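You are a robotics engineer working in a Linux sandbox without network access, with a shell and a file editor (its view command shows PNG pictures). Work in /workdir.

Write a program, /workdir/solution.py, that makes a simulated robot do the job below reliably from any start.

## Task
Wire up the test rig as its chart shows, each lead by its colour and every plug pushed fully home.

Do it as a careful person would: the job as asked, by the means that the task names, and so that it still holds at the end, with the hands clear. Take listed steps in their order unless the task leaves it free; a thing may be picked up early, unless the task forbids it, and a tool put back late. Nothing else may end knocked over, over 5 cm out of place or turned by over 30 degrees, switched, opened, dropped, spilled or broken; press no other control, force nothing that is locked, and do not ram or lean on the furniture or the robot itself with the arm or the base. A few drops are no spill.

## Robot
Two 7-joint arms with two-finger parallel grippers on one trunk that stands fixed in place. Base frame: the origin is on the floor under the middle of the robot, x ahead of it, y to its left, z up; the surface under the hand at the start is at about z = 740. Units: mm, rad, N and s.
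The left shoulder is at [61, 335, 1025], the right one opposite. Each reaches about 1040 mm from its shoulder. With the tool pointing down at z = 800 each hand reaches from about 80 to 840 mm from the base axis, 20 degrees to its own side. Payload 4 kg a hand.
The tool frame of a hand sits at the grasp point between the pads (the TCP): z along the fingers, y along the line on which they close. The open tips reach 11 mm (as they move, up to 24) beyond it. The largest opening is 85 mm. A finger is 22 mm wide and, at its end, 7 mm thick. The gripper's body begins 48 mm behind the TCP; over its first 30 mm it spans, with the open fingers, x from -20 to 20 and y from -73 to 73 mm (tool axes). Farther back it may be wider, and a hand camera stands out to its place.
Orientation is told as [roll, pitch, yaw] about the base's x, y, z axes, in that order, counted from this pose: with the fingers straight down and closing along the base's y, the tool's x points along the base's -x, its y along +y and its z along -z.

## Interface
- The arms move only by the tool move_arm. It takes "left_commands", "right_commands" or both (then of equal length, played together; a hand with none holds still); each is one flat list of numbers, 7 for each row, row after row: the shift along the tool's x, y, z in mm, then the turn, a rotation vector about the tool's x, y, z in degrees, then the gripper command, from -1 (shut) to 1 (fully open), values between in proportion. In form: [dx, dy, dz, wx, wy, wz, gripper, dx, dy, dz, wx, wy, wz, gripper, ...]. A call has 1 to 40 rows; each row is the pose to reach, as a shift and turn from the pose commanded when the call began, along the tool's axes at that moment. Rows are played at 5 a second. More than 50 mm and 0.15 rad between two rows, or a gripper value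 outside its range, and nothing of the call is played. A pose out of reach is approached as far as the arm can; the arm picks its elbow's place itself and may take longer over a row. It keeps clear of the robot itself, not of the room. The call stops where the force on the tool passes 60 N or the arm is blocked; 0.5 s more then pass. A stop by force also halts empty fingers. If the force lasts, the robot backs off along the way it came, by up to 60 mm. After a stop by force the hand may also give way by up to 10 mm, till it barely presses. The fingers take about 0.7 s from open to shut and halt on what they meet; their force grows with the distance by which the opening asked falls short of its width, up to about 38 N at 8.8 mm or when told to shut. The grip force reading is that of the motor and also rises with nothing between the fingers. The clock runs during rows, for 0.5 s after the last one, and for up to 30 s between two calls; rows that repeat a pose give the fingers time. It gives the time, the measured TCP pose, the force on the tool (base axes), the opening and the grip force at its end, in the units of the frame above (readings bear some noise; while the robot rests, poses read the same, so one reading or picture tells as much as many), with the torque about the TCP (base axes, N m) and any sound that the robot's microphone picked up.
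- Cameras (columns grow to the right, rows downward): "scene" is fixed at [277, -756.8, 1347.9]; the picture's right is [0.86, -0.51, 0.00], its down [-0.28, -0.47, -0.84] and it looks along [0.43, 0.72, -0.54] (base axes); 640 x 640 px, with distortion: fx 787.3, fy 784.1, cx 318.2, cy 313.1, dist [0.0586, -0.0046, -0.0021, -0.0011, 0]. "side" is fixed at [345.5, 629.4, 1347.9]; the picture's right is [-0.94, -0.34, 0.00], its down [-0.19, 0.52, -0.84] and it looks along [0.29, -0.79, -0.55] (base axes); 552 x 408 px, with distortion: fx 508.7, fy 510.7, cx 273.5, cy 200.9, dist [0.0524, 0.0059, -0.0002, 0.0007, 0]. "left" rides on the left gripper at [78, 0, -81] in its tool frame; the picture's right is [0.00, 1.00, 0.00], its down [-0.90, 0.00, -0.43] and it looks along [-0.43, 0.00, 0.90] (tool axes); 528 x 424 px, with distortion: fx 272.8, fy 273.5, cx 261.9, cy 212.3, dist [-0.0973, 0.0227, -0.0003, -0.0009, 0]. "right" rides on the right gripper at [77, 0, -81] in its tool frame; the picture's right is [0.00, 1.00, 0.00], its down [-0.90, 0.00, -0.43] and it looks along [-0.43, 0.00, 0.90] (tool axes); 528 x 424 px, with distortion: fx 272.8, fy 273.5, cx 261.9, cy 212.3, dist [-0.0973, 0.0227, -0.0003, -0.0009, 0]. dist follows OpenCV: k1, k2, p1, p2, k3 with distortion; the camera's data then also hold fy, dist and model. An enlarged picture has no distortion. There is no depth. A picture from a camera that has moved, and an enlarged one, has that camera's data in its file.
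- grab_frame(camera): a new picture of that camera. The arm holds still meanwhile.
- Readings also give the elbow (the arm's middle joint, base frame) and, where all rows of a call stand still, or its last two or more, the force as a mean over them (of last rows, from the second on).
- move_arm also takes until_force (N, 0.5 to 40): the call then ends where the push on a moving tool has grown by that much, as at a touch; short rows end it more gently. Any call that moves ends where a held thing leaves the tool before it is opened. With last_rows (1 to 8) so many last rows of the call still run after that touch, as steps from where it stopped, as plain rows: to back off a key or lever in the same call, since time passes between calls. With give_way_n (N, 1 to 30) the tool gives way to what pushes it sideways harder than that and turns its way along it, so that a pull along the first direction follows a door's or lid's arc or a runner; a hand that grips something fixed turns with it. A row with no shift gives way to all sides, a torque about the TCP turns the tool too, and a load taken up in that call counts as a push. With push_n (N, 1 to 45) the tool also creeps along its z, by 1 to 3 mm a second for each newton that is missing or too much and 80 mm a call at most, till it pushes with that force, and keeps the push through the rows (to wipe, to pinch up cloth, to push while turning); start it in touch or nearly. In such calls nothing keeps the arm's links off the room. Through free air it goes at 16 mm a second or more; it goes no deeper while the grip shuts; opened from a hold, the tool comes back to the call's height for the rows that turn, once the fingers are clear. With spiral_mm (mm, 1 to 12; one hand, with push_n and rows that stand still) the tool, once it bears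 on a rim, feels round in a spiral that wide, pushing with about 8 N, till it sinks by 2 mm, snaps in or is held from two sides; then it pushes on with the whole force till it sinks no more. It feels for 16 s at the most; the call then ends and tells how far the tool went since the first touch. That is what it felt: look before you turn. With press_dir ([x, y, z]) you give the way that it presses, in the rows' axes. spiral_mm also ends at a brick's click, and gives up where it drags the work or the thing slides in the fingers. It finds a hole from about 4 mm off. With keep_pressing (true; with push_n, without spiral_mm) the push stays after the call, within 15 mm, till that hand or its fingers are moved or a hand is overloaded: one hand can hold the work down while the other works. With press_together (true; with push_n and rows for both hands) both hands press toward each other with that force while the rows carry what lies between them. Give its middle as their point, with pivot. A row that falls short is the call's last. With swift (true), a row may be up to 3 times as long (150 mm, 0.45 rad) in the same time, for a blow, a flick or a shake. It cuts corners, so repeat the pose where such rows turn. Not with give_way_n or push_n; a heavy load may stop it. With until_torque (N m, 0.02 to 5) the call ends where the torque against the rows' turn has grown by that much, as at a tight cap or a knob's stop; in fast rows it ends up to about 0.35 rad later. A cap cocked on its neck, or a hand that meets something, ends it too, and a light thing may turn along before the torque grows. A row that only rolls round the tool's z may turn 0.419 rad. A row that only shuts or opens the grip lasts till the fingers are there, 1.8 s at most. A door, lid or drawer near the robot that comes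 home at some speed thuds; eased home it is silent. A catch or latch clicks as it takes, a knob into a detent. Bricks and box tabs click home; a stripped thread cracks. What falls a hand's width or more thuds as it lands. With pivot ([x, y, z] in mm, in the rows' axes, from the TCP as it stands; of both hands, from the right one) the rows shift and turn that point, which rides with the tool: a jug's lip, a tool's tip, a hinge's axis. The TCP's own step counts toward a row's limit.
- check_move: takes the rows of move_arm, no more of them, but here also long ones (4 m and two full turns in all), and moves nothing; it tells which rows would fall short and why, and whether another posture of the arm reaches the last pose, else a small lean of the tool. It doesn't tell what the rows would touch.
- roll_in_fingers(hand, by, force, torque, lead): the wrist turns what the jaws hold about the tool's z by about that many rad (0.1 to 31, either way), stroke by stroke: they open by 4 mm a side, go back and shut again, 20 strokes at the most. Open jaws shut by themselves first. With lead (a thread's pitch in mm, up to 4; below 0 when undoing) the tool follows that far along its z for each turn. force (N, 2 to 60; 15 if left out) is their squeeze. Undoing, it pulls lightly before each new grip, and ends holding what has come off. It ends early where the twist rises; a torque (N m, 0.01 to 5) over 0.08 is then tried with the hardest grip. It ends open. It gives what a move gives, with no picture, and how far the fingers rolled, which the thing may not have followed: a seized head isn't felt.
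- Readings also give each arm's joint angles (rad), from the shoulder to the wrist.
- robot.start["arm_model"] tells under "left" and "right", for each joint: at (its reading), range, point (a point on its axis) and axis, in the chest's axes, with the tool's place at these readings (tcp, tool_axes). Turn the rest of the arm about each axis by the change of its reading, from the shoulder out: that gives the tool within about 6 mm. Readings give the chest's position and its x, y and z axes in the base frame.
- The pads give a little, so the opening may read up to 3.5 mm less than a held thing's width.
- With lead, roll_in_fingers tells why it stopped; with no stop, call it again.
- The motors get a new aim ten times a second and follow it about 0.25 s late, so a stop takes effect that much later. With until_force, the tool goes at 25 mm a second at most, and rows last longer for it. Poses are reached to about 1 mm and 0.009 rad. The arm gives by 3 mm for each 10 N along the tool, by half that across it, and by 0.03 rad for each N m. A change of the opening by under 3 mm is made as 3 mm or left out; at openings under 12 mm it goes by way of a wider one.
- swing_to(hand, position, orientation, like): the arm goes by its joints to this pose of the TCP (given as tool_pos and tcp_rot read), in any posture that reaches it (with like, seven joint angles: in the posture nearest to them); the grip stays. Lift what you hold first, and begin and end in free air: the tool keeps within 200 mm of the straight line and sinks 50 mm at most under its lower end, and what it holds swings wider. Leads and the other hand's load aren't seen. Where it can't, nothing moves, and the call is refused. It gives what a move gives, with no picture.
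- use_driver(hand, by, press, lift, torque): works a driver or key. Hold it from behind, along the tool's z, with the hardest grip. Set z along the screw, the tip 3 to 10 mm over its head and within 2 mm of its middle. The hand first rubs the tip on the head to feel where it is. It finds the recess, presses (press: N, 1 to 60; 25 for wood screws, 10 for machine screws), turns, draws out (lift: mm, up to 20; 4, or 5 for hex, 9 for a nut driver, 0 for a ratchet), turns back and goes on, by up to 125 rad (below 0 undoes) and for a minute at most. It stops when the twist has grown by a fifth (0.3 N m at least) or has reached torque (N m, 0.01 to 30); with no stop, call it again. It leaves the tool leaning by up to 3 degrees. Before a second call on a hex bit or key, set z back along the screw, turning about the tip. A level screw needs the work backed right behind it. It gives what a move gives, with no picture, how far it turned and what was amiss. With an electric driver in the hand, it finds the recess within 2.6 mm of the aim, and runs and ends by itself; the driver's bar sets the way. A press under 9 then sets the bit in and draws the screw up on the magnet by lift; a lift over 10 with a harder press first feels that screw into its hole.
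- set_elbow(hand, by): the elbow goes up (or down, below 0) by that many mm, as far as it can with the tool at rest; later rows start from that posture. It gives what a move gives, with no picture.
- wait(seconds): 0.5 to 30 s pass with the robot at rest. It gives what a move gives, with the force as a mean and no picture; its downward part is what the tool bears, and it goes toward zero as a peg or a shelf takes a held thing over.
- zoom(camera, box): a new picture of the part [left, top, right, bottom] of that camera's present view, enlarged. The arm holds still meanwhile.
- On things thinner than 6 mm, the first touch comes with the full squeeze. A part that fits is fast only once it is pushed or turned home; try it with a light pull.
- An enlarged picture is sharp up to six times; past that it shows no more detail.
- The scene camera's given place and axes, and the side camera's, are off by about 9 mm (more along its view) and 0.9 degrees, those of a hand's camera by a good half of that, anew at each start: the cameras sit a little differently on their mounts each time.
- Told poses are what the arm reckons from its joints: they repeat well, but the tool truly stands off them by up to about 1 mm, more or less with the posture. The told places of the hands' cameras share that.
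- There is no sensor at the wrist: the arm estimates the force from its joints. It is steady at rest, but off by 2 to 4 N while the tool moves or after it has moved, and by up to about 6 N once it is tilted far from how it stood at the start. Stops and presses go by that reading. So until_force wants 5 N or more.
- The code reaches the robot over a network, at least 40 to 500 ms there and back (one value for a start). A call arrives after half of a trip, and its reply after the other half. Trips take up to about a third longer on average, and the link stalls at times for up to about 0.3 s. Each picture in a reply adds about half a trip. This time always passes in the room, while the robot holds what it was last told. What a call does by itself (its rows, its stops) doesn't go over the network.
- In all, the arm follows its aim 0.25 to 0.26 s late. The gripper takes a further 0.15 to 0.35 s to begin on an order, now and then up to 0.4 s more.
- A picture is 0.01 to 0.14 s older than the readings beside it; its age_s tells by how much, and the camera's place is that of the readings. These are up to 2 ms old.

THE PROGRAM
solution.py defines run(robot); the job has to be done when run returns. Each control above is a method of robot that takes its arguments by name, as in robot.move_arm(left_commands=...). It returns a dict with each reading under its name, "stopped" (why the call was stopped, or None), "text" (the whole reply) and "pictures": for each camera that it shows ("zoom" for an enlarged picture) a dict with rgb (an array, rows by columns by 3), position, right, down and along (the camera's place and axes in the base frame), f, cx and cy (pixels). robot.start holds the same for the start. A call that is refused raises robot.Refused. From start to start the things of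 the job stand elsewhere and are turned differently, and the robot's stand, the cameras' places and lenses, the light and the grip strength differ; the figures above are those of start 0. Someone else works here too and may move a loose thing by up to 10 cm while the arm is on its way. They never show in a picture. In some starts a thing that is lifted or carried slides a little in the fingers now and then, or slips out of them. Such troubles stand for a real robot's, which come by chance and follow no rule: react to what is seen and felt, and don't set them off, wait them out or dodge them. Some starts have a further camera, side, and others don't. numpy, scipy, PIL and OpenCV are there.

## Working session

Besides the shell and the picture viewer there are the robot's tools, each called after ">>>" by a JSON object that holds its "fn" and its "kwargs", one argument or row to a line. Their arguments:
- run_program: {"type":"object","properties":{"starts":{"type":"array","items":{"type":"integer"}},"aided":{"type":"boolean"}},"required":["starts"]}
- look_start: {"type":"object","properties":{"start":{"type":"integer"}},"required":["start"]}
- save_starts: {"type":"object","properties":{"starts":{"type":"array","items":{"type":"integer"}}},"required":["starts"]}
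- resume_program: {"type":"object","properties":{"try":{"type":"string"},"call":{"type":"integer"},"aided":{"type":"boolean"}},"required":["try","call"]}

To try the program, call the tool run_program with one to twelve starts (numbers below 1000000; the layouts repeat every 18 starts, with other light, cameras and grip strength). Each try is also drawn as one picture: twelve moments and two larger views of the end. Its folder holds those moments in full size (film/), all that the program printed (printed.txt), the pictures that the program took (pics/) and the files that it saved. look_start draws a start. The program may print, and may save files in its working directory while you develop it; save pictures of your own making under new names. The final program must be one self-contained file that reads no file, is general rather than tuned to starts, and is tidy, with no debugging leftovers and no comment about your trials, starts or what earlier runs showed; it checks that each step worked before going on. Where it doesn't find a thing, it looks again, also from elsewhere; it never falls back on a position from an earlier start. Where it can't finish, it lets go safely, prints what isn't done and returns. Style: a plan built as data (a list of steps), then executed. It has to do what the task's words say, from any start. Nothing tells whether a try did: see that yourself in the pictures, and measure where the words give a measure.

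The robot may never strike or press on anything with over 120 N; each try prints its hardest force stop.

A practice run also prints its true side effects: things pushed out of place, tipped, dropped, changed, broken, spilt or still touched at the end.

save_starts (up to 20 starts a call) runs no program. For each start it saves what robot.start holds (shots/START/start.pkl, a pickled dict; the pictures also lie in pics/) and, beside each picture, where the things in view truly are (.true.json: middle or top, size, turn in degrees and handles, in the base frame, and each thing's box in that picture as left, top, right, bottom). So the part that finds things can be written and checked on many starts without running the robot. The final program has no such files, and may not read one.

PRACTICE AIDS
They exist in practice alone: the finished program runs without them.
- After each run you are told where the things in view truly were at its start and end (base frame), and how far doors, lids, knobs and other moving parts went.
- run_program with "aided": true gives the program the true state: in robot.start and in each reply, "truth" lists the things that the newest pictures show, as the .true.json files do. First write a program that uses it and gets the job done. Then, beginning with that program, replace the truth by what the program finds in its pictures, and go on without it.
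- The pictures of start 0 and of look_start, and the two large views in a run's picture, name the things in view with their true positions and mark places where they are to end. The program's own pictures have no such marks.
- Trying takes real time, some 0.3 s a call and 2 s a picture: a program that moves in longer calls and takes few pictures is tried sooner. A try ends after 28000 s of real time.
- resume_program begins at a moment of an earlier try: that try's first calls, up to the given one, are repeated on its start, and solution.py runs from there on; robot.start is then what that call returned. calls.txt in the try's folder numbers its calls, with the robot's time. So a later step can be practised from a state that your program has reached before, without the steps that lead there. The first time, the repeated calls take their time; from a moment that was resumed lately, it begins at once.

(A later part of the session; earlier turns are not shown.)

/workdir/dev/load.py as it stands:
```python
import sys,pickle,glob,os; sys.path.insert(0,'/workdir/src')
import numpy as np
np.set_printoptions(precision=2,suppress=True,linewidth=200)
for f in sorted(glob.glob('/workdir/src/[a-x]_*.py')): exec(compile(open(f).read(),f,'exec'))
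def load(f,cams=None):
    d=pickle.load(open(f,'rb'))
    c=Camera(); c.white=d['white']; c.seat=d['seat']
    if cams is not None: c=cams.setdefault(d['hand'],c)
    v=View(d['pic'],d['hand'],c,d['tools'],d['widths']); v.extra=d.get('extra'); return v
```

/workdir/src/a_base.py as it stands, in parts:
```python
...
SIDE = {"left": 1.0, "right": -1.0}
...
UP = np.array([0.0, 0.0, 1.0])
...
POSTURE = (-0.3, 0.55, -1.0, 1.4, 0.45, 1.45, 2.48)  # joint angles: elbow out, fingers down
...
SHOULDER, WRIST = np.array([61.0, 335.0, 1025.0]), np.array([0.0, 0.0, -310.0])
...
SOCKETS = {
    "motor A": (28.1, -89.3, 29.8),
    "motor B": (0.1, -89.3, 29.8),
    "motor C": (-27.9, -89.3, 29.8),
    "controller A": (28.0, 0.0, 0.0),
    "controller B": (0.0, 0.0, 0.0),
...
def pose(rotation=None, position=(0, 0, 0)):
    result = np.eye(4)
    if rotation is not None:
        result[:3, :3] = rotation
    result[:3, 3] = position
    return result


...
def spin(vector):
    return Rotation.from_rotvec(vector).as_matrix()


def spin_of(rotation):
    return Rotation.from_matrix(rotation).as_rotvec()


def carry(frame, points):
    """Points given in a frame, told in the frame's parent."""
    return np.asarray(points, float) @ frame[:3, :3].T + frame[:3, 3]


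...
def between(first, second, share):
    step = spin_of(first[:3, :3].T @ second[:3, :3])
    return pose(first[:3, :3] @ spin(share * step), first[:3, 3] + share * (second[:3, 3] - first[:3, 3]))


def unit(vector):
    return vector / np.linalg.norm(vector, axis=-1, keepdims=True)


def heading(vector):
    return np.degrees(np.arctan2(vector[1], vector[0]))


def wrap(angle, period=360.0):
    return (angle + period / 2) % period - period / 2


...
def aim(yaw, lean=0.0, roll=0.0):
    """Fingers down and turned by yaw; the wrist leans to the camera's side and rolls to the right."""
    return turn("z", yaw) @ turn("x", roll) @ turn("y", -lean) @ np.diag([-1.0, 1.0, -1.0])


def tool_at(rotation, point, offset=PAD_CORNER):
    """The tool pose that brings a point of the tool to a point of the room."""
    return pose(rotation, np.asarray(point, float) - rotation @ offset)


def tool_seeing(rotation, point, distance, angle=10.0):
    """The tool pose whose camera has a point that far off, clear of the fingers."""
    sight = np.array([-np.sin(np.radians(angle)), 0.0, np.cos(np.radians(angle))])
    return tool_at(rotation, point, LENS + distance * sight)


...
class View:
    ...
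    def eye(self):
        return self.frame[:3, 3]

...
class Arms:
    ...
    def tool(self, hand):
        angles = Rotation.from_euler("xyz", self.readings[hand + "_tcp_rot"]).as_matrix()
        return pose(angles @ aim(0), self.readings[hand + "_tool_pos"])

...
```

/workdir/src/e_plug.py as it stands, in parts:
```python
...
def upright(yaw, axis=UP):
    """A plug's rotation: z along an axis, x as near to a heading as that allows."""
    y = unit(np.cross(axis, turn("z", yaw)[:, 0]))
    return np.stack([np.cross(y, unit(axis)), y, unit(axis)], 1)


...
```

>>> {"fn": "run_program", "kwargs": {
  "starts": [0,14],
  "aided": true
}}

```text
start 0: the program ran to its end; ended at 94 s after 85 calls; force stops 0; side effects: rig blue b is still touched; picture: runs/012_start0/film.png
truly, at the start (base frame, mm): blue lead middle [808.0, -359.0, 743.0]; blue plug middle [824.0, -283.0, 745.0], turned -27.0 degrees; blue plug middle [862.0, -302.0, 745.0], turned -27.0 degrees; yellow lead middle [668.0, -389.0, 743.0]; yellow plug middle [677.0, -311.0, 745.0], turned -22.0 degrees; yellow plug middle [716.0, -326.0, 745.0], turned -22.0 degrees; orange lead middle [471.0, -233.0, 743.0]; orange plug middle [481.0, -156.0, 745.0], turned -23.0 degrees; orange plug middle [519.0, -172.0, 745.0], turned -23.0 degrees; green lead middle [711.0, 235.0, 742.0]; green plug middle [672.0, 171.0, 743.0], turned -14.0 degrees; green plug middle [713.0, 161.0, 743.0], turned -14.0 degrees; purple lead middle [468.0, 144.0, 742.0]; purple plug middle [488.0, 73.0, 743.0], turned 32.0 degrees; purple plug middle [523.0, 95.0, 743.0], turned 32.0 degrees
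truly, at the end (base frame, mm): blue lead middle [689.0, -159.0, 942.0]; blue plug middle [693.0, -184.0, 824.0], turned 33.0 degrees; blue plug middle [695.0, -96.0, 953.0], turned 67.0 degrees; yellow lead middle [668.0, -389.0, 743.0]; yellow plug middle [677.0, -311.0, 745.0], turned -22.0 degrees; yellow plug middle [716.0, -326.0, 745.0], turned -22.0 degrees; orange lead middle [471.0, -233.0, 743.0]; orange plug middle [481.0, -156.0, 745.0], turned -23.0 degrees; orange plug middle [519.0, -172.0, 745.0], turned -23.0 degrees; green lead middle [711.0, 235.0, 742.0]; green plug middle [672.0, 171.0, 743.0], turned -14.0 degrees; green plug middle [713.0, 161.0, 743.0], turned -14.0 degrees; purple lead middle [468.0, 144.0, 742.0]; purple plug middle [488.0, 73.0, 743.0], turned 32.0 degrees; purple plug middle [523.0, 95.0, 743.0], turned 32.0 degrees; wiring chart middle [919.0, 17.0, 873.0], turned -85.0 degrees
the right hand fell short of its aim bring_over 1266 [('left', array([-2.1, -0.3,  0.1]), 517, array([ 0.9,  0.9,  0.5,  1.6,  0.3, -0.2,  2.4])), ('right', array([-11.3,   2. ,   0.2]), 415, array([-0.9,  1.7, -2.1,  1.9,  1.6,  1.3,  3.1]))]
setback: the right hand fell short of its aim
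[82 s c72 p24] take_stock blue [] w 10.4 16.8
[83 s c73 p24] plug_in blue ['left'] w 10.4 16.8
      ! c74 ['right hand out of reach, approached as far as the arm can: row 1 (row 1: joint 7 at its end (1 is at the shoulder); short by 12.0 mm and 0.0 rad)']
    MOVE the left hand fell short of its aim bring_over 1266 [('left', array([ -1.9,  -0.2, -24.8]), 517, array([ 0.9,  0.8,  0.4,  1.6,  0.4, -0.1,  2.4])), ('right', array([-4. , 10.1, -4.3]), 415, array([-0.9,  1.8, -2.2,  1.9,  1.6,  1.4,  3.1]))]
setback: the left hand fell short of its aim
[85 s c75 p24] take_stock blue [] w 10.4 16.8
[86 s c76 p24] plug_in blue ['left'] w 10.4 16.8
      ! c77 ['right hand out of reach, approached as far as the arm can: row 1 (row 1: joint 7 at its end (1 is at the shoulder); short by 12.0 mm and 0.0 rad)']
    MOVE the left hand fell short of its aim bring_over 1266 [('left', array([ -2.2,   0.3, -49.8]), 517, array([ 0.9,  0.8,  0.4,  1.6,  0.4, -0.1,  2.4])), ('right', array([ 3.2, 19. , -8.6]), 415, array([-0.9,  1.8, -2.2,  2. ,  1.6,  1.4,  3.1]))]
setback: the left hand fell short of its aim
[88 s c78 p24] take_stock blue [] w 10.4 16.8
[89 s c79 p24] plug_in blue ['left'] w 10.4 16.8
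      ! c80 ['right hand out of reach, approached as far as the arm can: row 1 (row 1: joint 7 at its end (1 is at the shoulder); short by 10.0 mm and 0.0 rad)']
    MOVE the left hand fell short of its aim bring_over 1266 [('left', array([ -2.3,   0.3, -75.1]), 517, array([0.9, 0.7, 0.3, 1.6, 0.4, 0. , 2.4])), ('right', array([ 10.9,  28.8, -13.3]), 415, array([-0.9,  1.8, -2.2,  2. ,  1.6,  1.5,  3.1]))]
setback: the left hand fell short of its aim
[91 s c81 p24] take_stock blue [] w 10.4 16.8
[92 s c82 p24] plug_in blue ['left'] w 10.4 16.8
      ! c83 ['right hand out of reach, approached as far as the arm can: row 1 (row 1: joint 7 at its end (1 is at the shoulder); short by 6.0 mm and 0.0 rad)']
    MOVE the left hand fell short of its aim bring_over 1266 [('left', array([  -2.4,    0.6, -100.1]), 517, array([0.8, 0.7, 0.3, 1.5, 0.4, 0.1, 2.4])), ('right', array([ 21.7,  41.8, -19.6]), 415, array([-0.8,  1.9, -2.4,  2. ,  1.6,  1.6,  3.1]))]
setback: the left hand fell short of its aim

start 14: the program ran to its end; ended at 108 s after 81 calls; force stops 0; side effects: rig blue b is still touched; picture: runs/012_start14/film.png
truly, at the start (base frame, mm): blue lead middle [743.0, -455.0, 743.0]; blue plug middle [713.0, -383.0, 745.0], turned 7.0 degrees; blue plug middle [755.0, -378.0, 745.0], turned 7.0 degrees; yellow lead middle [617.0, -448.0, 743.0]; yellow plug middle [614.0, -370.0, 745.0], turned -14.0 degrees; yellow plug middle [655.0, -380.0, 745.0], turned -14.0 degrees; orange lead middle [440.0, -334.0, 743.0]; orange plug middle [396.0, -269.0, 745.0], turned 18.0 degrees; orange plug middle [436.0, -255.0, 745.0], turned 18.0 degrees; green lead middle [735.0, 127.0, 742.0]; green plug middle [679.0, 79.0, 743.0], turned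 -32.0 degrees; green plug middle [715.0, 56.0, 743.0], turned -32.0 degrees; purple lead middle [445.0, 74.0, 742.0]; purple plug middle [461.0, 1.0, 743.0], turned 28.0 degrees; purple plug middle [498.0, 21.0, 743.0], turned 28.0 degrees; motor heatsink middle [510.0, 400.0, 749.0], turned -90.0 degrees
truly, at the end (base frame, mm): blue lead middle [639.0, -208.0, 931.0]; blue plug middle [643.0, -233.0, 824.0], turned 31.0 degrees; blue plug middle [640.0, -143.0, 916.0], turned 63.0 degrees; yellow lead middle [617.0, -448.0, 743.0]; yellow plug middle [614.0, -370.0, 745.0], turned -14.0 degrees; yellow plug middle [655.0, -380.0, 745.0], turned -14.0 degrees; orange lead middle [440.0, -334.0, 743.0]; orange plug middle [396.0, -269.0, 745.0], turned 18.0 degrees; orange plug middle [436.0, -255.0, 745.0], turned 18.0 degrees; green lead middle [735.0, 127.0, 742.0]; green plug middle [679.0, 79.0, 743.0], turned -32.0 degrees; green plug middle [715.0, 56.0, 743.0], turned -32.0 degrees; purple lead middle [445.0, 74.0, 742.0]; purple plug middle [461.0, 1.0, 743.0], turned 28.0 degrees; purple plug middle [498.0, 21.0, 743.0], turned 28.0 degrees; wiring chart middle [874.0, -109.0, 873.0], turned -89.0 degrees
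aim bring_over 1266 [('left', array([ 4.8, -6.4, -9. ]), 514, array([ 0.2,  1.1, -1.1,  1.7,  2.2,  0.9,  1.5])), ('right', array([-19.1,   4.4,   1.3]), 386, array([-0.9,  1.9, -2.3,  2. ,  1.6,  1.5,  3.1]))]
setback: the left hand fell short of its aim
[94 s c68 p24] take_stock blue [] w 10.3 16.8
[96 s c69 p24] plug_in blue ['left'] w 10.3 16.8
      ! c70 ['right hand out of reach, approached as far as the arm can: row 1 (row 1: joint 7 at its end (1 is at the shoulder); short by 10.0 mm and 0.0 rad)']
    MOVE the left hand fell short of its aim bring_over 1266 [('left', array([  4.4,  -6.8, -33.5]), 514, array([ 0.2,  1.1, -1.1,  1.6,  2.1,  0.9,  1.5])), ('right', array([-11.5,  13.9,  -3. ]), 386, array([-0.9,  1.9, -2.4,  2. ,  1.6,  1.7,  3.1]))]
setback: the left hand fell short of its aim
[97 s c71 p24] take_stock blue [] w 10.3 16.8
[99 s c72 p24] plug_in blue ['left'] w 10.3 16.8
      ! c73 ['right hand out of reach, approached as far as the arm can: row 4 (row 4: joint 6, 7 at its end (1 is at the shoulder); short by 18.0 mm and 0.017 rad)']
    MOVE the left hand fell short of its aim bring_over 1266 [('left', array([  3.5,  -4.6, -39.3]), 514, array([ 0.2,  1.1, -1.1,  1.6,  2.1,  0.9,  1.5])), ('right', array([ 27. ,  58.1, -28.8]), 386, array([-0.8,  2. , -2.8,  2.1,  1.6,  2. ,  3.1]))]
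setback: the left hand fell short of its aim
[101 s c74 p24] take_stock blue [] w 10.3 16.8
[102 s c75 p24] plug_in blue ['left'] w 10.3 16.8
      ! c76 ['right hand out of reach, approached as far as the arm can: row 5 (row 5: joint 6, 7 at its end (1 is at the shoulder); short by 9.0 mm and 0.017 rad)']
    MOVE the left hand fell short of its aim bring_over 1266 [('left', array([  1.5,  -2.4, -38.6]), 514, array([ 0.2,  1.1, -1.1,  1.6,  2.1,  1. ,  1.5])), ('right', array([ 46.5,  70.3, -39.4]), 386, array([-0.8,  2. , -2.8,  2.1,  1.5,  2. ,  3.1]))]
setback: the left hand fell short of its aim
[105 s c77 p24] take_stock blue [] w 10.3 16.8
[106 s c78 p24] plug_in blue ['left'] w 10.3 16.8
      ! c79 ['right hand out of reach, approached as far as the arm can: row 3 (row 3: joint 6, 7 at its end (1 is at the shoulder); short by 12.0 mm and 0.0 rad)']
    MOVE the left hand fell short of its aim bring_over 1266 [('left', array([  2.4,  -3. , -63.3]), 514, array([ 0.2,  1. , -1.1,  1.6,  2. ,  0.9,  1.5])), ('right', array([ 80.7, 109.8, -65.5]), 386, array([-0.9,  1.9, -2.9,  2. ,  1.4,  2.1,  3.1]))]
setback: the left hand fell short of its aim
```

```bash
cd /workdir; head -75 runs/012_start0/printed.txt | cut -c1-330; echo; head -75 runs/012_start14/printed.txt | cut -c1-330; python3 - <<'E'
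import pickle
d=pickle.load(open('/workdir/shots/0/start.pkl','rb'))
print(d['arm_model'])
E
```

```text
[0 s c0 p0] survey_rig  [] w 85.1 85.1
    rig [664.7 -95.3 789.2] -0.04274450519258571
[13 s c15 p10] read_wiring  [] w 85.1 85.1
blue: motor A to controller A
yellow: motor B to controller B
orange: motor C to controller C
purple: controller RX to receiver CH2
green: receiver CH1 to servo IN
[15 s c18 p12] pick_up blue [] w 85.1 85.1
    line 294 grips [(0, -30), (5, -30), (5, -43)]
    cord shift [ 0. -1.  0.] at [ 789.6 -387.7  742. ]
      ! c24 ["stopped in row 10 (right hand): the force on the tool changed by as much as was asked; the commanded pose now lies on the row's line, as far along as the tool got"]
    grip right 0 -> 3.2 corner [ 780.6 -401.6  740.5]
[32 s c27 p14] take_first blue [] w 26.4 3.2
    p15 plugs [(array([2.6, 5.1, 2.9]), 'tilt', array([-1.3,  1.7, 57. ]), 'yaw -8', 'err', array([ 1. , -0.4,  0.4])), (array([  3.1, -33.4,   5.6]), 'tilt', array([-1.9,  1.1, 57. ]), 'yaw -2', 'err', array([ 1.5, -0.7,  1.1]))] true 
    p16 plugs [(array([-1.7, -0. ,  0.9]), 'tilt', array([-3. ,  1.3, 56.9]), 'yaw -1', 'err', array([-0.8, -0.3,  1.3]))] true 
    grip left 0 -> 10.4 corner [ 564.8    3.8 1001.9]
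    grip right 26.0 -> 26.4 corner [ 550.6  -11.4 1122.4]
[44 s c36 p16] take_second blue [] w 10.4 26.4
    p17 plugs [(array([ 0.3, -7.1,  2.6]), 'tilt', array([-14.3,   2.7,  55.1]), 'yaw 1', 'err', array([-2.8,  0.1,  1. ]))] true 
    p18 plugs [(array([ 0.3, -0.4, -0.4]), 'tilt', array([-12.9,   3.6,  55.4]), 'yaw 4', 'err', array([-2.3, -0.2,  0.6]))] true 
    grip right 0 -> 9.9 corner [534.6 -37.3 942.3]
[55 s c43 p18] measure_plugs blue [] w 10.4 9.9
    held left corner [-0.9  0.1  9.2] lean 51.4 agree ['49/65', '60/73'] err [-0.3 -0.1  1. ]
    held right corner [-1.   1.   8.8] lean 44.0 agree ['57/72', '56/82'] err [ 0.5 -0.6  1.1]
[56 s c48 p22] plug_in blue ['right'] w 10.4 9.9
    rings 1
    held right corner [-0.9  0.5  8.6] lean 44.3 agree ['56/63', '54/61'] err [-0.4 -1.1  0.6]
        tip [-0.6  1.2  0.8] rot [0.2 0.  0.2] F [ 1.8  1.3 -3.8] cmd [ 0.6 -1.   0.7] 9.9
        tip [-0.1 -0.7  2. ] rot [0.2 0.  0.2] F [ 2.1  1.5 -2.8] cmd [-0.8  1.3 -1. ] 9.9
        tip [0.3 0.2 0.8] rot [ 0.2 -0.  -0.3] F [ 2.7  2.1 -1.5] cmd [-0.6 -0.7  0.9] 9.9
        tip [ 0.3 -0.1  1.9] rot [-0.5 -0.2  0.2] F [ 3.4  2.2 -3.1] cmd [-0.4  0.  -0.7] 9.9
        tip [ 0.5 -0.   0.1] rot [-0.5 -0.2  0.2] F [ 3.   2.7 -2.8] cmd [-1.  -0.2  1.8] 9.9
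        tip [ 0.3 -0.1 -2.1] rot [-0.4 -0.2  0.2] F [ 2.9  2.5 -2.6] cmd [-0.7  0.   1.6] 9.9
        tip [ 0.3 -0.2 -3.3] rot [-0.5 -0.3  0.1] F [ 2.6  2.1 -0.5] cmd [-0.8 -0.   0.4] 9.9
        tip [ 0.3 -0.3 -4.3] rot [-0.4 -0.3  0.1] F [2.2 1.8 1.7] cmd [-0.7  0.2 -1. ] 9.9
        tip [ 0.  -0.1 -7.3] rot [-0.5  0.2  0.2] F [1.3 1.9 2.7] cmd [-0.8  0.  -0.5] 9.9
        tip [ 0.2 -0.1 -7.7] rot [-0.3 -0.1  0.2] F [0.2 0.8 4.9] cmd [-0.6  0.4 -2.4] 9.9
        tip [ 0.3 -0.5 -8.2] rot [-0.5 -0.3  0.2] F [-0.4  1.2  8.2] cmd [-0.6  0.7 -4.3] 9.9
        tip [ 0.5 -0.2 -8.9] rot [-0.6 -0.2  0.2] F [-1.9 -0.5 11. ] cmd [-0.7  0.3 -6. ] 9.9
        tip [ 0.6 -0.1 -9.3] rot [-0.5 -0.5  0.3] F [-2.1  0.2 12.3] cmd [-0.5  0.6 -8. ] 9.9
      ! c67 ['heard: snap']
        tip [  0.7  -0.2 -13.3] rot [-0.4 -0.4  0.2] F [-1.3  0.9 10.9] cmd [-0.8  0.8 -6.4] 9.9
        tip [  0.6  -0.2 -13.3] rot [-0.2 -0.1  0.2] F [ 2.6  1.8 -1.9] cmd [-1.1  1.  -8.7] 9.9
    grip right 16.8 -> 16.8 corner [ 692.4 -185.   827.2]
[78 s c70 p24] plug_in blue ['left'] w 10.4 16.8
      ! c71 ['right hand out of reach, approached as far as the arm can: row 6 (row 6: joint 7 at its end (1 is at the shoulder); short by 10.0 mm and 0.052 rad)']
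    MOVE the right hand fell short of its aim bring_over 1266 [('left', array([-2.1, -0.3,  0.1]), 517, array([ 0.9,  0.9,  0.5,  1.6,  0.3, -0.2,  2.4])), ('right', array([-11.3,   2. ,   0.2]), 415, array([-0.9,  1.7, -2.1,  1.9,  1.6,  1.3,  3.1]))]
setback: the right hand fell short of its aim
[82 s c72 p24] take_stock blue [] w 10.4 16.8
[83 s c73 p24] plug_in blue ['left'] w 10.4 16.8
      ! c74 ['right hand out of reach, approached as far as the arm can: row 1 (row 1: joint 7 at its end (1 is at the shoulder); short by 12.0 mm and 0.0 rad)']
    MOVE the left hand fell short of its aim bring_over 1266 [('left', array([ -1.9,  -0.2, -24.8]), 517, array([ 0.9,  0.8,  0.4,  1.6,  0.4, -0.1,  2.4])), ('right', array([-4. , 10.1, -4.3]), 415, array([-0.9,  1.8, -2.2,  1.9,  1.6,  1.4,  3.1]))]
setback: the left hand fell short of its aim
[85 s c75 p24] take_stock blue [] w 10.4 16.8
[86 s c76 p24] plug_in blue ['left'] w 10.4 16.8
      ! c77 ['right hand out of reach, approached as far as the arm can: row 1 (row 1: joint 7 at its end (1 is at the shoulder); short by 12.0 mm and 0.0 rad)']
    MOVE the left hand fell short of its aim bring_over 1266 [('left', array([ -2.2,   0.3, -49.8]), 517, array([ 0.9,  0.8,  0.4,  1.6,  0.4, -0.1,  2.4])), ('right', array([ 3.2, 19. , -8.6]), 415, array([-0.9,  1.8, -2.2,  2. ,  1.6,  1.4,  3.1]))]
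setback: the left hand fell short of its aim
[88 s c78 p24] take_stock blue [] w 10.4 16.8
[89 s c79 p24] plug_in blue ['left'] w 10.4 16.8
      ! c80 ['right hand out of reach, approached as far as the arm can: row 1 (row 1: joint 7 at its end (1 is at the shoulder); short by 10.0 mm and 0.0 rad)']
    MOVE the left hand fell short of its aim bring_over 1266 [('left', array([ -2.3,   0.3, -75.1]), 517, array([0.9, 0.7, 0.3, 1.6, 0.4, 0. , 2.4])), ('right', array([ 10.9,  28.8, -13.3]), 415, array([-0.9,  1.8, -2.2,  2. ,  1.6,  1.5,  3.1]))]
setback: the left hand fell short of its aim
[91 s c81 p24] take_stock blue [] w 10.4 16.8
[92 s c82 p24] plug_in blue ['left'] w 10.4 16.8
      ! c83 ['right hand out of reach, approached as far as the arm can: row 1 (row 1: joint 7 at its end (1 is at the shoulder); short by 6.0 mm and 0.0 rad)']
    MOVE the left hand fell short of its aim bring_over 1266 [('left', array([  -2.4,    0.6, -100.1]), 517, array([0.8, 0.7, 0.3, 1.5, 0.4, 0.1, 2.4])), ('right', array([ 21.7,  41.8, -19.6]), 415, array([-0.8,  1.9, -2.4,  2. ,  1.6,  1.6,  3.1]))]
setback: the left hand fell short of its aim

[0 s c0 p0] survey_rig  [] w 85.1 85.1
    rig [ 614.9 -145.2  789.7] -0.14094113174604003
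[28 s c16 p10] read_wiring  [] w 85.1 85.1
blue: motor A to controller A
yellow: motor B to controller B
orange: motor C to controller C
purple: controller RX to receiver CH2
green: receiver CH1 to servo IN
[30 s c19 p12] pick_up blue [] w 85.1 85.1
    line 287 grips [(0, 2), (5, 2), (5, -13)]
    cord shift [0.5 0.  0. ] at [ 743.2 -490.   742. ]
      ! c25 ["stopped in row 10 (right hand): the force on the tool changed by as much as was asked; the commanded pose now lies on the row's line, as far along as the tool got"]
    grip right 0 -> 3.2 corner [ 744.6 -504.5  740.4]
[50 s c28 p14] take_first blue [] w 25.5 3.2
    p15 plugs [(array([1.2, 7.3, 3.4]), 'tilt', array([-1.4,  0.9, 57. ]), 'yaw 0', 'err', array([1. , 0.4, 0.9])), (array([ -0.2, -30.9,   5. ]), 'tilt', array([-2.1,  0.6, 57. ]), 'yaw -11', 'err', array([-0.4,  0.3,  1.5]))] true 
    p16 plugs [(array([-1.2, -0.2,  0.9]), 'tilt', array([-2.9,  0.8, 56.9]), 'yaw 6', 'err', array([-0.3,  0.2,  1.7]))] true 
    grip left 0 -> 10.3 corner [ 564.8    5.5 1002.2]
    grip right 26.0 -> 26.0 corner [ 549.2  -10.2 1121.5]
[63 s c37 p16] take_second blue [] w 10.3 26.0
    p17 plugs [(array([ 2. , -5.6,  2.2]), 'tilt', array([-12.7,   3.2,  55.5]), 'yaw -7', 'err', array([-0.7, -0.5,  1.5]))] true 
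    p18 plugs [(array([-1.8, -0.3,  0.2]), 'tilt', array([-14.2,   1.6,  55.2]), 'yaw 2', 'err', array([-2.5, -0.9,  1.7]))] true 
    grip right 0 -> 9.9 corner [531.4 -36.7 941.2]
[72 s c44 p18] measure_plugs blue [] w 10.3 9.9
    held left corner [-0.9 -0.3  8.5] lean 51.7 agree ['51/64', '56/72'] err [0.5 0.9 2. ]
    held right corner [-2.9  0.7  7.8] lean 44.8 agree ['58/72', '42/62'] err [-0.1 -0.8  1.7]
[74 s c49 p22] plug_in blue ['right'] w 10.3 9.9
    rings 2
    held right corner [-2.4  0.6  7.4] lean 44.7 agree ['55/64', '48/58'] err [ 0.1 -0.4  1.6]
        tip [ 0.3  0.2 -1.3] rot [-0.  -0.1  0.1] F [ 2.7  0.6 -0.1] cmd [-0.3 -0.2  2.8] 9.9
        tip [ 0.1 -0.2 -2.6] rot [-0.1 -0.1  0.2] F [2.4 0.4 2.3] cmd [-0.1  0.2  1.7] 9.9
        tip [ 0.4 -0.3 -3.9] rot [-0.  -0.2  0.2] F [1.9 0.4 5.2] cmd [-0.4  0.2  0.6] 9.9
        tip [ 0.3 -0.3 -6.7] rot [-0.1 -0.3 -0. ] F [ 2.5 -0.8  5.3] cmd [-0.2  0.4  1. ] 9.9
        tip [ 0.  -0.2 -7.2] rot [ 0.1  0.1 -0.1] F [ 2.1 -1.6  8. ] cmd [-0.4  0.8 -0.8] 9.9
        tip [ 0.2 -0.5 -8.2] rot [ 0.1 -0.2  0.3] F [ 2.  -1.   9.6] cmd [-0.5  1.3 -2.2] 9.9
        tip [ 0.4 -0.3 -8.7] rot [-0.1 -0.3 -0.1] F [ 0.9 -2.6 12.5] cmd [-0.5  1.2 -4.1] 9.9
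        tip [ 0.6  0.5 -9.2] rot [-0.1 -0.4 -0. ] F [ 0.6 -2.3 15. ] cmd [-0.7  1.  -6. ] 9.9
      ! c63 ['heard: snap']
        tip [  0.9   0.7 -13.4] rot [ 0.3 -0.   0.5] F [ 1.9 -0.3 12.1] cmd [-1.5  1.4 -4.2] 9.9
        tip [  0.9   0.6 -13.4] rot [ 0.  -0.5  0.1] F [4.1 2.2 1.2] cmd [-1.3  0.8 -6.5] 9.9
    grip right 16.8 -> 16.8 corner [ 641.1 -235.7  826.9]
[91 s c66 p24] plug_in blue ['left'] w 10.3 16.8
      ! c67 ['right hand out of reach, approached as far as the arm can: row 5 (row 5: joint 7 at its end (1 is at the shoulder); short by 6.0 mm and 0.035 rad)']
    MOVE the left hand fell short of its aim bring_over 1266 [('left', array([ 4.8, -6.4, -9. ]), 514, array([ 0.2,  1.1, -1.1,  1.7,  2.2,  0.9,  1.5])), ('right', array([-19.1,   4.4,   1.3]), 386, array([-0.9,  1.9, -2.3,  2. ,  1.6,  1.5,  3.1]))]
setback: the left hand fell short of its aim
[94 s c68 p24] take_stock blue [] w 10.3 16.8
[96 s c69 p24] plug_in blue ['left'] w 10.3 16.8
      ! c70 ['right hand out of reach, approached as far as the arm can: row 1 (row 1: joint 7 at its end (1 is at the shoulder); short by 10.0 mm and 0.0 rad)']
    MOVE the left hand fell short of its aim bring_over 1266 [('left', array([  4.4,  -6.8, -33.5]), 514, array([ 0.2,  1.1, -1.1,  1.6,  2.1,  0.9,  1.5])), ('right', array([-11.5,  13.9,  -3. ]), 386, array([-0.9,  1.9, -2.4,  2. ,  1.6,  1.7,  3.1]))]
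setback: the left hand fell short of its aim
[97 s c71 p24] take_stock blue [] w 10.3 16.8
[99 s c72 p24] plug_in blue ['left'] w 10.3 16.8
      ! c73 ['right hand out of reach, approached as far as the arm can: row 4 (row 4: joint 6, 7 at its end (1 is at the shoulder); short by 18.0 mm and 0.017 rad)']
    MOVE the left hand fell short of its aim bring_over 1266 [('left', array([  3.5,  -4.6, -39.3]), 514, array([ 0.2,  1.1, -1.1,  1.6,  2.1,  0.9,  1.5])), ('right', array([ 27. ,  58.1, -28.8]), 386, array([-0.8,  2. , -2.8,  2.1,  1.6,  2. ,  3.1]))]
setback: the left hand fell short of its aim
[101 s c74 p24] take_stock blue [] w 10.3 16.8
[102 s c75 p24] plug_in blue ['left'] w 10.3 16.8
      ! c76 ['right hand out of reach, approached as far as the arm can: row 5 (row 5: joint 6, 7 at its end (1 is at the shoulder); short by 9.0 mm and 0.017 rad)']
    MOVE the left hand fell short of its aim bring_over 1266 [('left', array([  1.5,  -2.4, -38.6]), 514, array([ 0.2,  1.1, -1.1,  1.6,  2.1,  1. ,  1.5])), ('right', array([ 46.5,  70.3, -39.4]), 386, array([-0.8,  2. , -2.8,  2.1,  1.5,  2. ,  3.1]))]
setback: the left hand fell short of its aim
[105 s c77 p24] take_stock blue [] w 10.3 16.8
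[106 s c78 p24] plug_in blue ['left'] w 10.3 16.8
      ! c79 ['right hand out of reach, approached as far as the arm can: row 3 (row 3: joint 6, 7 at its end (1 is at the shoulder); short by 12.0 mm and 0.0 rad)']
    MOVE the left hand fell short of its aim bring_over 1266 [('left', array([  2.4,  -3. , -63.3]), 514, array([ 0.2,  1. , -1.1,  1.6,  2. ,  0.9,  1.5])), ('right', array([ 80.7, 109.8, -65.5]), 386, array([-0.9,  1.9, -2.9,  2. ,  1.4,  2.1,  3.1]))]
setback: the left hand fell short of its aim
{'left': {'at': [0.20577, 0.40474, -0.5058, 1.40586, 0.1953, 1.38038, 2.42671], 'range': [[-3.05433, 3.05433], [-2.19911, 2.19911], [-3.05433, 3.05433], [0.03491, 2.53073], [-3.05433, 3.05433], [-2.04204, 2.04204], [-3.05433, 3.05433]], 'point': [[60.0, 330.0, -128.4], [61.1, 335.3, 0.0], [143.5, 324.6, 193.4], [220.7, 302.8, 388.0], [371.4, 163.8, 349.8], [449.9, 95.6, 329.8], [449.9, 95.4, 162.4]], 'axis': [[0.0, 0.0, -1.0], [0.2043, 0.9789, 0.0], [0.3855, -0.0805, 0.9192], [0.6147, 0.7654, -0.1908], [0.7421, -0.6431, -0.1889], [0.6549, 0.7557, -0.0002], [0.0002, -0.0004, -1.0]], 'slides': [False, False, False, False, False, False, False], 'tcp': [449.9, 95.3, 20.3], 'tool_axes': [[-1.0, -0.0008, -0.0002], [-0.0008, 1.0, -0.0004], [0.0002, -0.0004, -1.0]]}, 'right': {'at': [-0.91316, 0.55292, -1.54828, 1.51547, 0.55414, 1.60483, 2.53177], 'range': [[-3.05433, 3.05433], [-2.19911, 2.19911], [-3.05433, 3.05433], [0.03491, 2.53073], [-3.05433, 3.05433], [-2.04204, 2.04204], [-3.05433, 3.05433]], 'point': [[60.0, -330.0, -128.4], [55.7, -333.3, 0.0], [118.2, -424.6, 179.0], [182.6, -507.7, 361.4], [350.2, -384.1, 372.1], [436.9, -323.4, 375.8], [437.1, -323.2, 208.4]], 'axis': [[0.0, 0.0, 1.0], [0.7914, 0.6112, 0.0], [-0.321, 0.4157, -0.851], [-0.5022, 0.6871, 0.5251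], [-0.8195, -0.572, -0.0353], [-0.5723, 0.82, -0.0009], [-0.0016, -0.0001, 1.0]], 'slides': [False, False, False, False, False, False, False], 'tcp': [437.3, -323.2, 66.3], 'tool_axes': [[-1.0, 0.0004, -0.0016], [0.0004, 1.0, 0.0001], [0.0016, 0.0001, -1.0]]}}
```

```bash
cd /workdir/dev; cat > kin.py <<'E'
from load import *
M=pickle.load(open('/workdir/shots/0/start.pkl','rb'))['arm_model']
CH=np.array([0,0,1025.])
def fk(h,q):
    m=M[h]; T=np.eye(4); pts=[]
    for i in range(7):
        p,a=np.array(m['point'][i])+CH,np.array(m['axis'][i]); pts.append(carry(T,p))
        R=spin(unit(a)*(q[i]-m['at'][i])); T=T@pose(R,p-R@p)
    return T@pose(np.array(m['tool_axes']).T,np.array(m['tcp'])+CH),pts[3]
def swivel(h,tool,e):
    s=SHOULDER*[1,SIDE[h],1]; a=unit(carry(tool,WRIST)-s); u=unit(UP-a*a[2]); o=np.cross(a,u)*-SIDE[h]
    return np.degrees(np.arctan2((e-s)@o,(e-s)@u))
def ik(h,tool,sw,q0):
    def f(q):
        T,e=fk(h,q); return np.r_[T[:3,3]-tool[:3,3],300*spin_of(T[:3,:3].T@tool[:3,:3]),3*wrap(swivel(h,tool,e)-sw)]
    r=least_squares(f,q0); return r.x,r.cost
def hold(p,yaw,lean=50,h=8,axis=UP): return pose(upright(yaw,axis),p)@tool_at(aim(0,lean),[-1,0,h])
def table(tag,h,tool):
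    out=[]
    for sw in (0,20,40,60,80,100,120):
        q=np.array(POSTURE); T0=pose(aim(0,5),[520,SIDE[h]*190,1040])
        q,c=ik(h,T0,sw,q)
        for s in (.33,.66,1): q,c=ik(h,between(T0,tool,s),sw,q)
        R=np.array(M[h]['range']); m=np.minimum(q-R[:,0],R[:,1]-q)
        out.append('%d:%5.2f(j%d) q6=%4.1f'%(sw,m.min(),m.argmin()+1,q[5]) if c<1 else '%d: ----'%sw)
    print('%-26s'%tag,' | '.join(out))
if __name__=='__main__':
    for h,q in (('right',[-0.9,1.7,-2.1,1.9,1.6,1.3,3.05]),('right',M['right']['at']),('left',M['left']['at']),('left',[.9,.9,.5,1.6,.3,-.2,2.4]),('left',[.2,1.1,-1.1,1.7,2.2,.9,1.5])):
        T,e=fk(h,q); print(h,T[:3,3],e,swivel(h,T,e),heading(-T[:3,0]),np.degrees(np.arccos(-T[2,2])))
    for rx,ry in ((615,-145),(715,5)):
        rig=pose(None,[rx,ry,789]); S=lambda n:carry(rig,SOCKETS[n]); print(rx,ry)
        table('R motor A','right',hold(S('motor A'),45)); table('R motor C','right',hold(S('motor C'),45))
        table('R RX','right',hold(S('controller RX'),0)); table('R CH1','right',hold(S('receiver CH1'),0))
        table('L ctl A','left',hold(S('controller A'),-25)); table('L CH2','left',hold(S('receiver CH2'),0)); table('L servo','left',hold(S('servo IN'),0))
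        table('L wait CH1','left',hold(S('receiver CH1')+[-40,135,60],-45))
        for n in ('controller A','controller C','receiver CH2','servo IN'):
            for yaw,lean,ang in ((55,48,20),(45,48,20)): table('watch %s %d'%(n,yaw),'right',tool_seeing(aim(yaw,lean),S(n),330,ang))
E
python3 kin.py; grep -h "joints allow" -r ../runs/012_start0/calls.txt | head -3; sed -n 60,75p ../runs/012_start0/calls.txt | cut -c1-300
```

```text
right [ 600.31 -272.29  931.52] [ 308.11 -666.68  976.22] 118.6678377354621 50.08030261085461 46.73267054979863
right [ 437.3 -323.2 1091.3] [ 182.6 -507.7 1386.4] 45.513255890231136 -0.022918310582923086 0.0
left [ 449.9   95.3 1045.3] [ 220.7  302.8 1413. ] 14.072796970144102 0.04583661383198991 0.0
left [720.61 -50.23 874.46] [ 270.92   74.17 1284.17] -21.21956589467001 -19.165057622662403 53.191455235533546
left [ 598.07 -155.93  894.09] [ 426.78  264.72 1220.91] 53.59655508400151 -40.71926598150613 52.75649059429637
615 -145
R motor A                  0:-2.66(j7) q6= 0.7 | 20: 0.38(j7) q6=-0.4 | 40: 0.03(j7) q6=-0.1 | 60: 0.43(j7) q6= 0.2 | 80: 0.29(j7) q6= 0.6 | 100: 0.20(j7) q6= 0.9 | 120: 0.11(j7) q6= 1.2
R motor C                  0:-2.85(j7) q6= 0.8 | 20: 0.10(j7) q6=-0.4 | 40:-0.65(j7) q6=-0.2 | 60: 0.40(j4) q6= 0.3 | 80: 0.40(j4) q6= 0.6 | 100: 0.34(j7) q6= 0.9 | 120: 0.22(j7) q6= 1.2
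R RX                       0: 0.41(j4) q6= 0.7 | 20: 0.42(j4) q6= 1.0 | 40: 0.43(j4) q6= 1.2 | 60: 0.44(j4) q6= 1.5 | 80: 0.27(j6) q6= 1.8 | 100: 0.04(j6) q6= 2.0 | 120:-0.13(j6) q6= 2.2
R CH1                      0: 0.62(j4) q6= 0.7 | 20: 0.63(j4) q6= 1.0 | 40: 0.64(j4) q6= 1.3 | 60: 0.50(j6) q6= 1.5 | 80: 0.25(j6) q6= 1.8 | 100: 0.03(j6) q6= 2.0 | 120:-0.11(j6) q6= 2.2
L ctl A                    0: 0.78(j5) q6= 0.3 | 20: 0.91(j5) q6= 0.6 | 40: 0.89(j5) q6= 0.8 | 60: 0.80(j5) q6= 1.1 | 80: 0.68(j5) q6= 1.3 | 100: 0.50(j2) q6= 1.5 | 120: 0.30(j2) q6= 1.6
L CH2                      0: 0.66(j4) q6= 0.7 | 20: 0.67(j4) q6= 1.0 | 40: 0.68(j4) q6= 1.3 | 60: 0.50(j6) q6= 1.5 | 80: 0.25(j6) q6= 1.8 | 100: 0.04(j6) q6= 2.0 | 120:-0.10(j6) q6= 2.1
L servo                    0: 0.72(j4) q6= 0.6 | 20: 0.74(j4) q6= 0.8 | 40: 0.74(j4) q6= 1.1 | 60: 0.65(j6) q6= 1.4 | 80: 0.40(j6) q6= 1.6 | 100: 0.20(j6) q6= 1.8 | 120: 0.05(j6) q6= 2.0
L wait CH1                 0:-3.00(j7) q6= 0.7 | 20:-0.30(j7) q6=-0.5 | 40:-0.00(j5) q6= 0.4 | 60: 0.23(j4) q6= 0.6 | 80: 0.23(j4) q6= 0.8 | 100: 0.23(j4) q6= 1.1 | 120: 0.23(j4) q6= 1.4
watch controller A 55      0:-2.49(j7) q6= 0.9 | 20:-2.28(j7) q6= 0.6 | 40:-1.73(j7) q6= 0.4 | 60:-0.85(j7) q6= 0.4 | 80:-0.38(j7) q6= 0.7 | 100:-0.20(j7) q6= 1.0 | 120:-0.12(j7) q6= 1.3
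watch controller A 45      0:-2.63(j7) q6= 0.8 | 20:-2.59(j7) q6= 0.4 | 40: 0.27(j4) q6=-0.1 | 60: 0.21(j7) q6= 0.3 | 80: 0.28(j4) q6= 0.6 | 100: 0.27(j4) q6= 1.0 | 120: 0.27(j4) q6= 1.3
watch controller C 55      0:-2.62(j7) q6= 0.9 | 20:-2.41(j7) q6= 0.6 | 40:-1.86(j7) q6= 0.3 | 60:-0.83(j7) q6= 0.4 | 80:-0.32(j7) q6= 0.6 | 100:-0.13(j7) q6= 0.9 | 120:-0.04(j7) q6= 1.3
watch controller C 45      0:-2.76(j7) q6= 0.8 | 20: 0.11(j4) q6=-0.4 | 40: 0.12(j4) q6=-0.1 | 60: 0.12(j4) q6= 0.2 | 80: 0.12(j4) q6= 0.6 | 100: 0.12(j4) q6= 0.9 | 120: 0.12(j4) q6= 1.3
watch receiver CH2 55      0:-2.79(j7) q6= 0.8 | 20: 0.17(j4) q6=-0.4 | 40:-0.63(j7) q6=-0.1 | 60: 0.18(j4) q6= 0.3 | 80: 0.18(j4) q6= 0.7 | 100: 0.18(j4) q6= 1.0 | 120: 0.18(j4) q6= 1.3
watch receiver CH2 45      0:-3.00(j7) q6= 0.7 | 20:-0.33(j7) q6=-0.5 | 40:-0.00(j4) q6= 0.5 | 60: 0.00(j4) q6= 0.6 | 80: 0.00(j4) q6= 0.9 | 100:-0.00(j4) q6= 1.2 | 120:-0.00(j4) q6= 1.6
watch servo IN 55          0:-2.43(j7) q6= 0.7 | 20: 0.42(j4) q6=-0.3 | 40:-0.56(j7) q6= 0.0 | 60: 0.42(j7) q6= 0.4 | 80: 0.43(j7) q6= 0.7 | 100: 0.40(j7) q6= 1.0 | 120: 0.36(j7) q6= 1.4
watch servo IN 45          0:-2.64(j7) q6= 0.5 | 20:-0.15(j7) q6=-0.3 | 40: 0.27(j4) q6= 0.3 | 60: 0.27(j4) q6= 0.6 | 80: 0.27(j4) q6= 0.9 | 100: 0.27(j4) q6= 1.2 | 120: 0.27(j4) q6= 1.6
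715 5
R motor A                  0:-2.33(j7) q6= 0.5 | 20: 0.69(j7) q6=-0.2 | 40: 0.76(j7) q6= 0.1 | 60: 0.55(j7) q6= 0.3 | 80: 0.43(j7) q6= 0.6 | 100: 0.31(j7) q6= 0.9 | 120: 0.18(j7) q6= 1.2
R motor C                  0:-2.58(j7) q6= 0.5 | 20: 0.15(j7) q6=-0.3 | 40: 0.35(j5) q6= 0.2 | 60: 0.73(j4) q6= 0.4 | 80: 0.67(j7) q6= 0.7 | 100: 0.49(j7) q6= 1.0 | 120: 0.32(j2) q6= 1.2
R RX                       0: 1.05(j4) q6= 0.6 | 20: 1.06(j4) q6= 0.8 | 40: 0.96(j6) q6= 1.1 | 60: 0.72(j6) q6= 1.3 | 80: 0.51(j6) q6= 1.5 | 100: 0.33(j6) q6= 1.7 | 120: 0.19(j5) q6= 1.8
R CH1                      0: 1.09(j2) q6= 0.7 | 20: 1.05(j2) q6= 0.9 | 40: 0.93(j6) q6= 1.1 | 60: 0.73(j6) q6= 1.3 | 80: 0.55(j6) q6= 1.5 | 100: 0.40(j6) q6= 1.6 | 120: 0.14(j5) q6= 1.7
L ctl A                    0:-0.05(j7) q6=-0.3 | 20: 0.52(j5) q6= 0.4 | 40: 0.74(j5) q6= 0.6 | 60: 0.77(j5) q6= 0.8 | 80: 0.71(j2) q6= 1.0 | 100: 0.50(j2) q6= 1.2 | 120: 0.29(j2) q6= 1.4
L CH2                      0: 0.59(j4) q6= 0.6 | 20: 0.60(j4) q6= 0.8 | 40: 0.61(j4) q6= 1.1 | 60: 0.61(j4) q6= 1.3 | 80: 0.51(j6) q6= 1.5 | 100: 0.31(j6) q6= 1.7 | 120: 0.16(j6) q6= 1.9
L servo                    0:-0.50(j7) q6=-0.4 | 20: 0.77(j4) q6= 0.6 | 40: 0.78(j4) q6= 0.9 | 60: 0.79(j5) q6= 1.1 | 80: 0.68(j5) q6= 1.3 | 100: 0.51(j6) q6= 1.5 | 120: 0.30(j2) q6= 1.7
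L wait CH1                 0:-2.57(j7) q6= 0.8 | 20:-2.51(j7) q6= 0.5 | 40: 0.63(j4) q6=-0.2 | 60:-0.26(j7) q6= 0.2 | 80:-0.02(j7) q6= 0.6 | 100:-0.01(j7) q6= 0.9 | 120:-0.04(j7) q6= 1.2
watch controller A 55      0:-2.25(j7) q6= 0.7 | 20:-2.07(j7) q6= 0.4 | 40:-1.16(j7) q6= 0.2 | 60:-0.14(j7) q6= 0.4 | 80: 0.07(j7) q6= 0.7 | 100: 0.10(j7) q6= 1.0 | 120: 0.07(j7) q6= 1.3
watch controller A 45      0:-2.44(j7) q6= 0.5 | 20: 0.42(j7) q6=-0.2 | 40: 0.52(j4) q6= 0.2 | 60: 0.52(j4) q6= 0.5 | 80: 0.52(j4) q6= 0.8 | 100: 0.52(j4) q6= 1.1 | 120: 0.45(j2) q6= 1.4
watch controller C 55      0:-2.42(j7) q6= 0.7 | 20:-2.34(j7) q6= 0.4 | 40:-1.19(j7) q6= 0.1 | 60: 0.18(j7) q6= 0.3 | 80: 0.27(j7) q6= 0.7 | 100: 0.26(j7) q6= 1.0 | 120: 0.22(j7) q6= 1.3
watch controller C 45      0:-2.62(j7) q6= 0.5 | 20: 0.01(j7) q6=-0.3 | 40: 0.35(j4) q6= 0.2 | 60: 0.35(j4) q6= 0.5 | 80: 0.35(j4) q6= 0.8 | 100: 0.35(j4) q6= 1.2 | 120: 0.34(j4) q6= 1.5
watch receiver CH2 55      0:-2.51(j7) q6= 0.5 | 20: 0.26(j7) q6=-0.2 | 40: 0.53(j4) q6= 0.2 | 60: 0.54(j4) q6= 0.5 | 80: 0.54(j4) q6= 0.8 | 100: 0.54(j4) q6= 1.1 | 120: 0.41(j2) q6= 1.4
watch receiver CH2 45      0: 0.32(j7) q6=-0.4 | 20:-0.61(j7) q6=-0.3 | 40: 0.42(j4) q6= 0.5 | 60: 0.42(j4) q6= 0.7 | 80: 0.42(j4) q6= 1.0 | 100: 0.42(j4) q6= 1.3 | 120: 0.42(j2) q6= 1.6
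watch servo IN 55          0:-1.99(j7) q6= 0.5 | 20:-1.69(j7) q6= 0.2 | 40: 0.14(j7) q6= 0.2 | 60: 0.44(j7) q6= 0.5 | 80: 0.44(j7) q6= 0.8 | 100: 0.38(j7) q6= 1.1 | 120: 0.29(j7) q6= 1.3
watch servo IN 45          0: 0.71(j4) q6=-0.3 | 20:-1.09(j7) q6=-0.1 | 40: 0.73(j4) q6= 0.4 | 60: 0.74(j4) q6= 0.7 | 80: 0.74(j4) q6= 1.0 | 100: 0.69(j2) q6= 1.2 | 120: 0.48(j2) q6= 1.5
60 68.1 s move_arm
61 68.9 s move_arm
62 69.7 s move_arm
63 70.5 s move_arm
64 71.3 s move_arm
65 72.1 s move_arm
66 72.9 s move_arm
67 73.7 s move_arm
68 74.5 s move_arm
69 75.5 s move_arm
70 77.2 s move_arm
71 78.4 s move_arm
72 80.8 s move_arm
73 81.8 s move_arm
74 83.0 s move_arm
75 83.8 s move_arm
```

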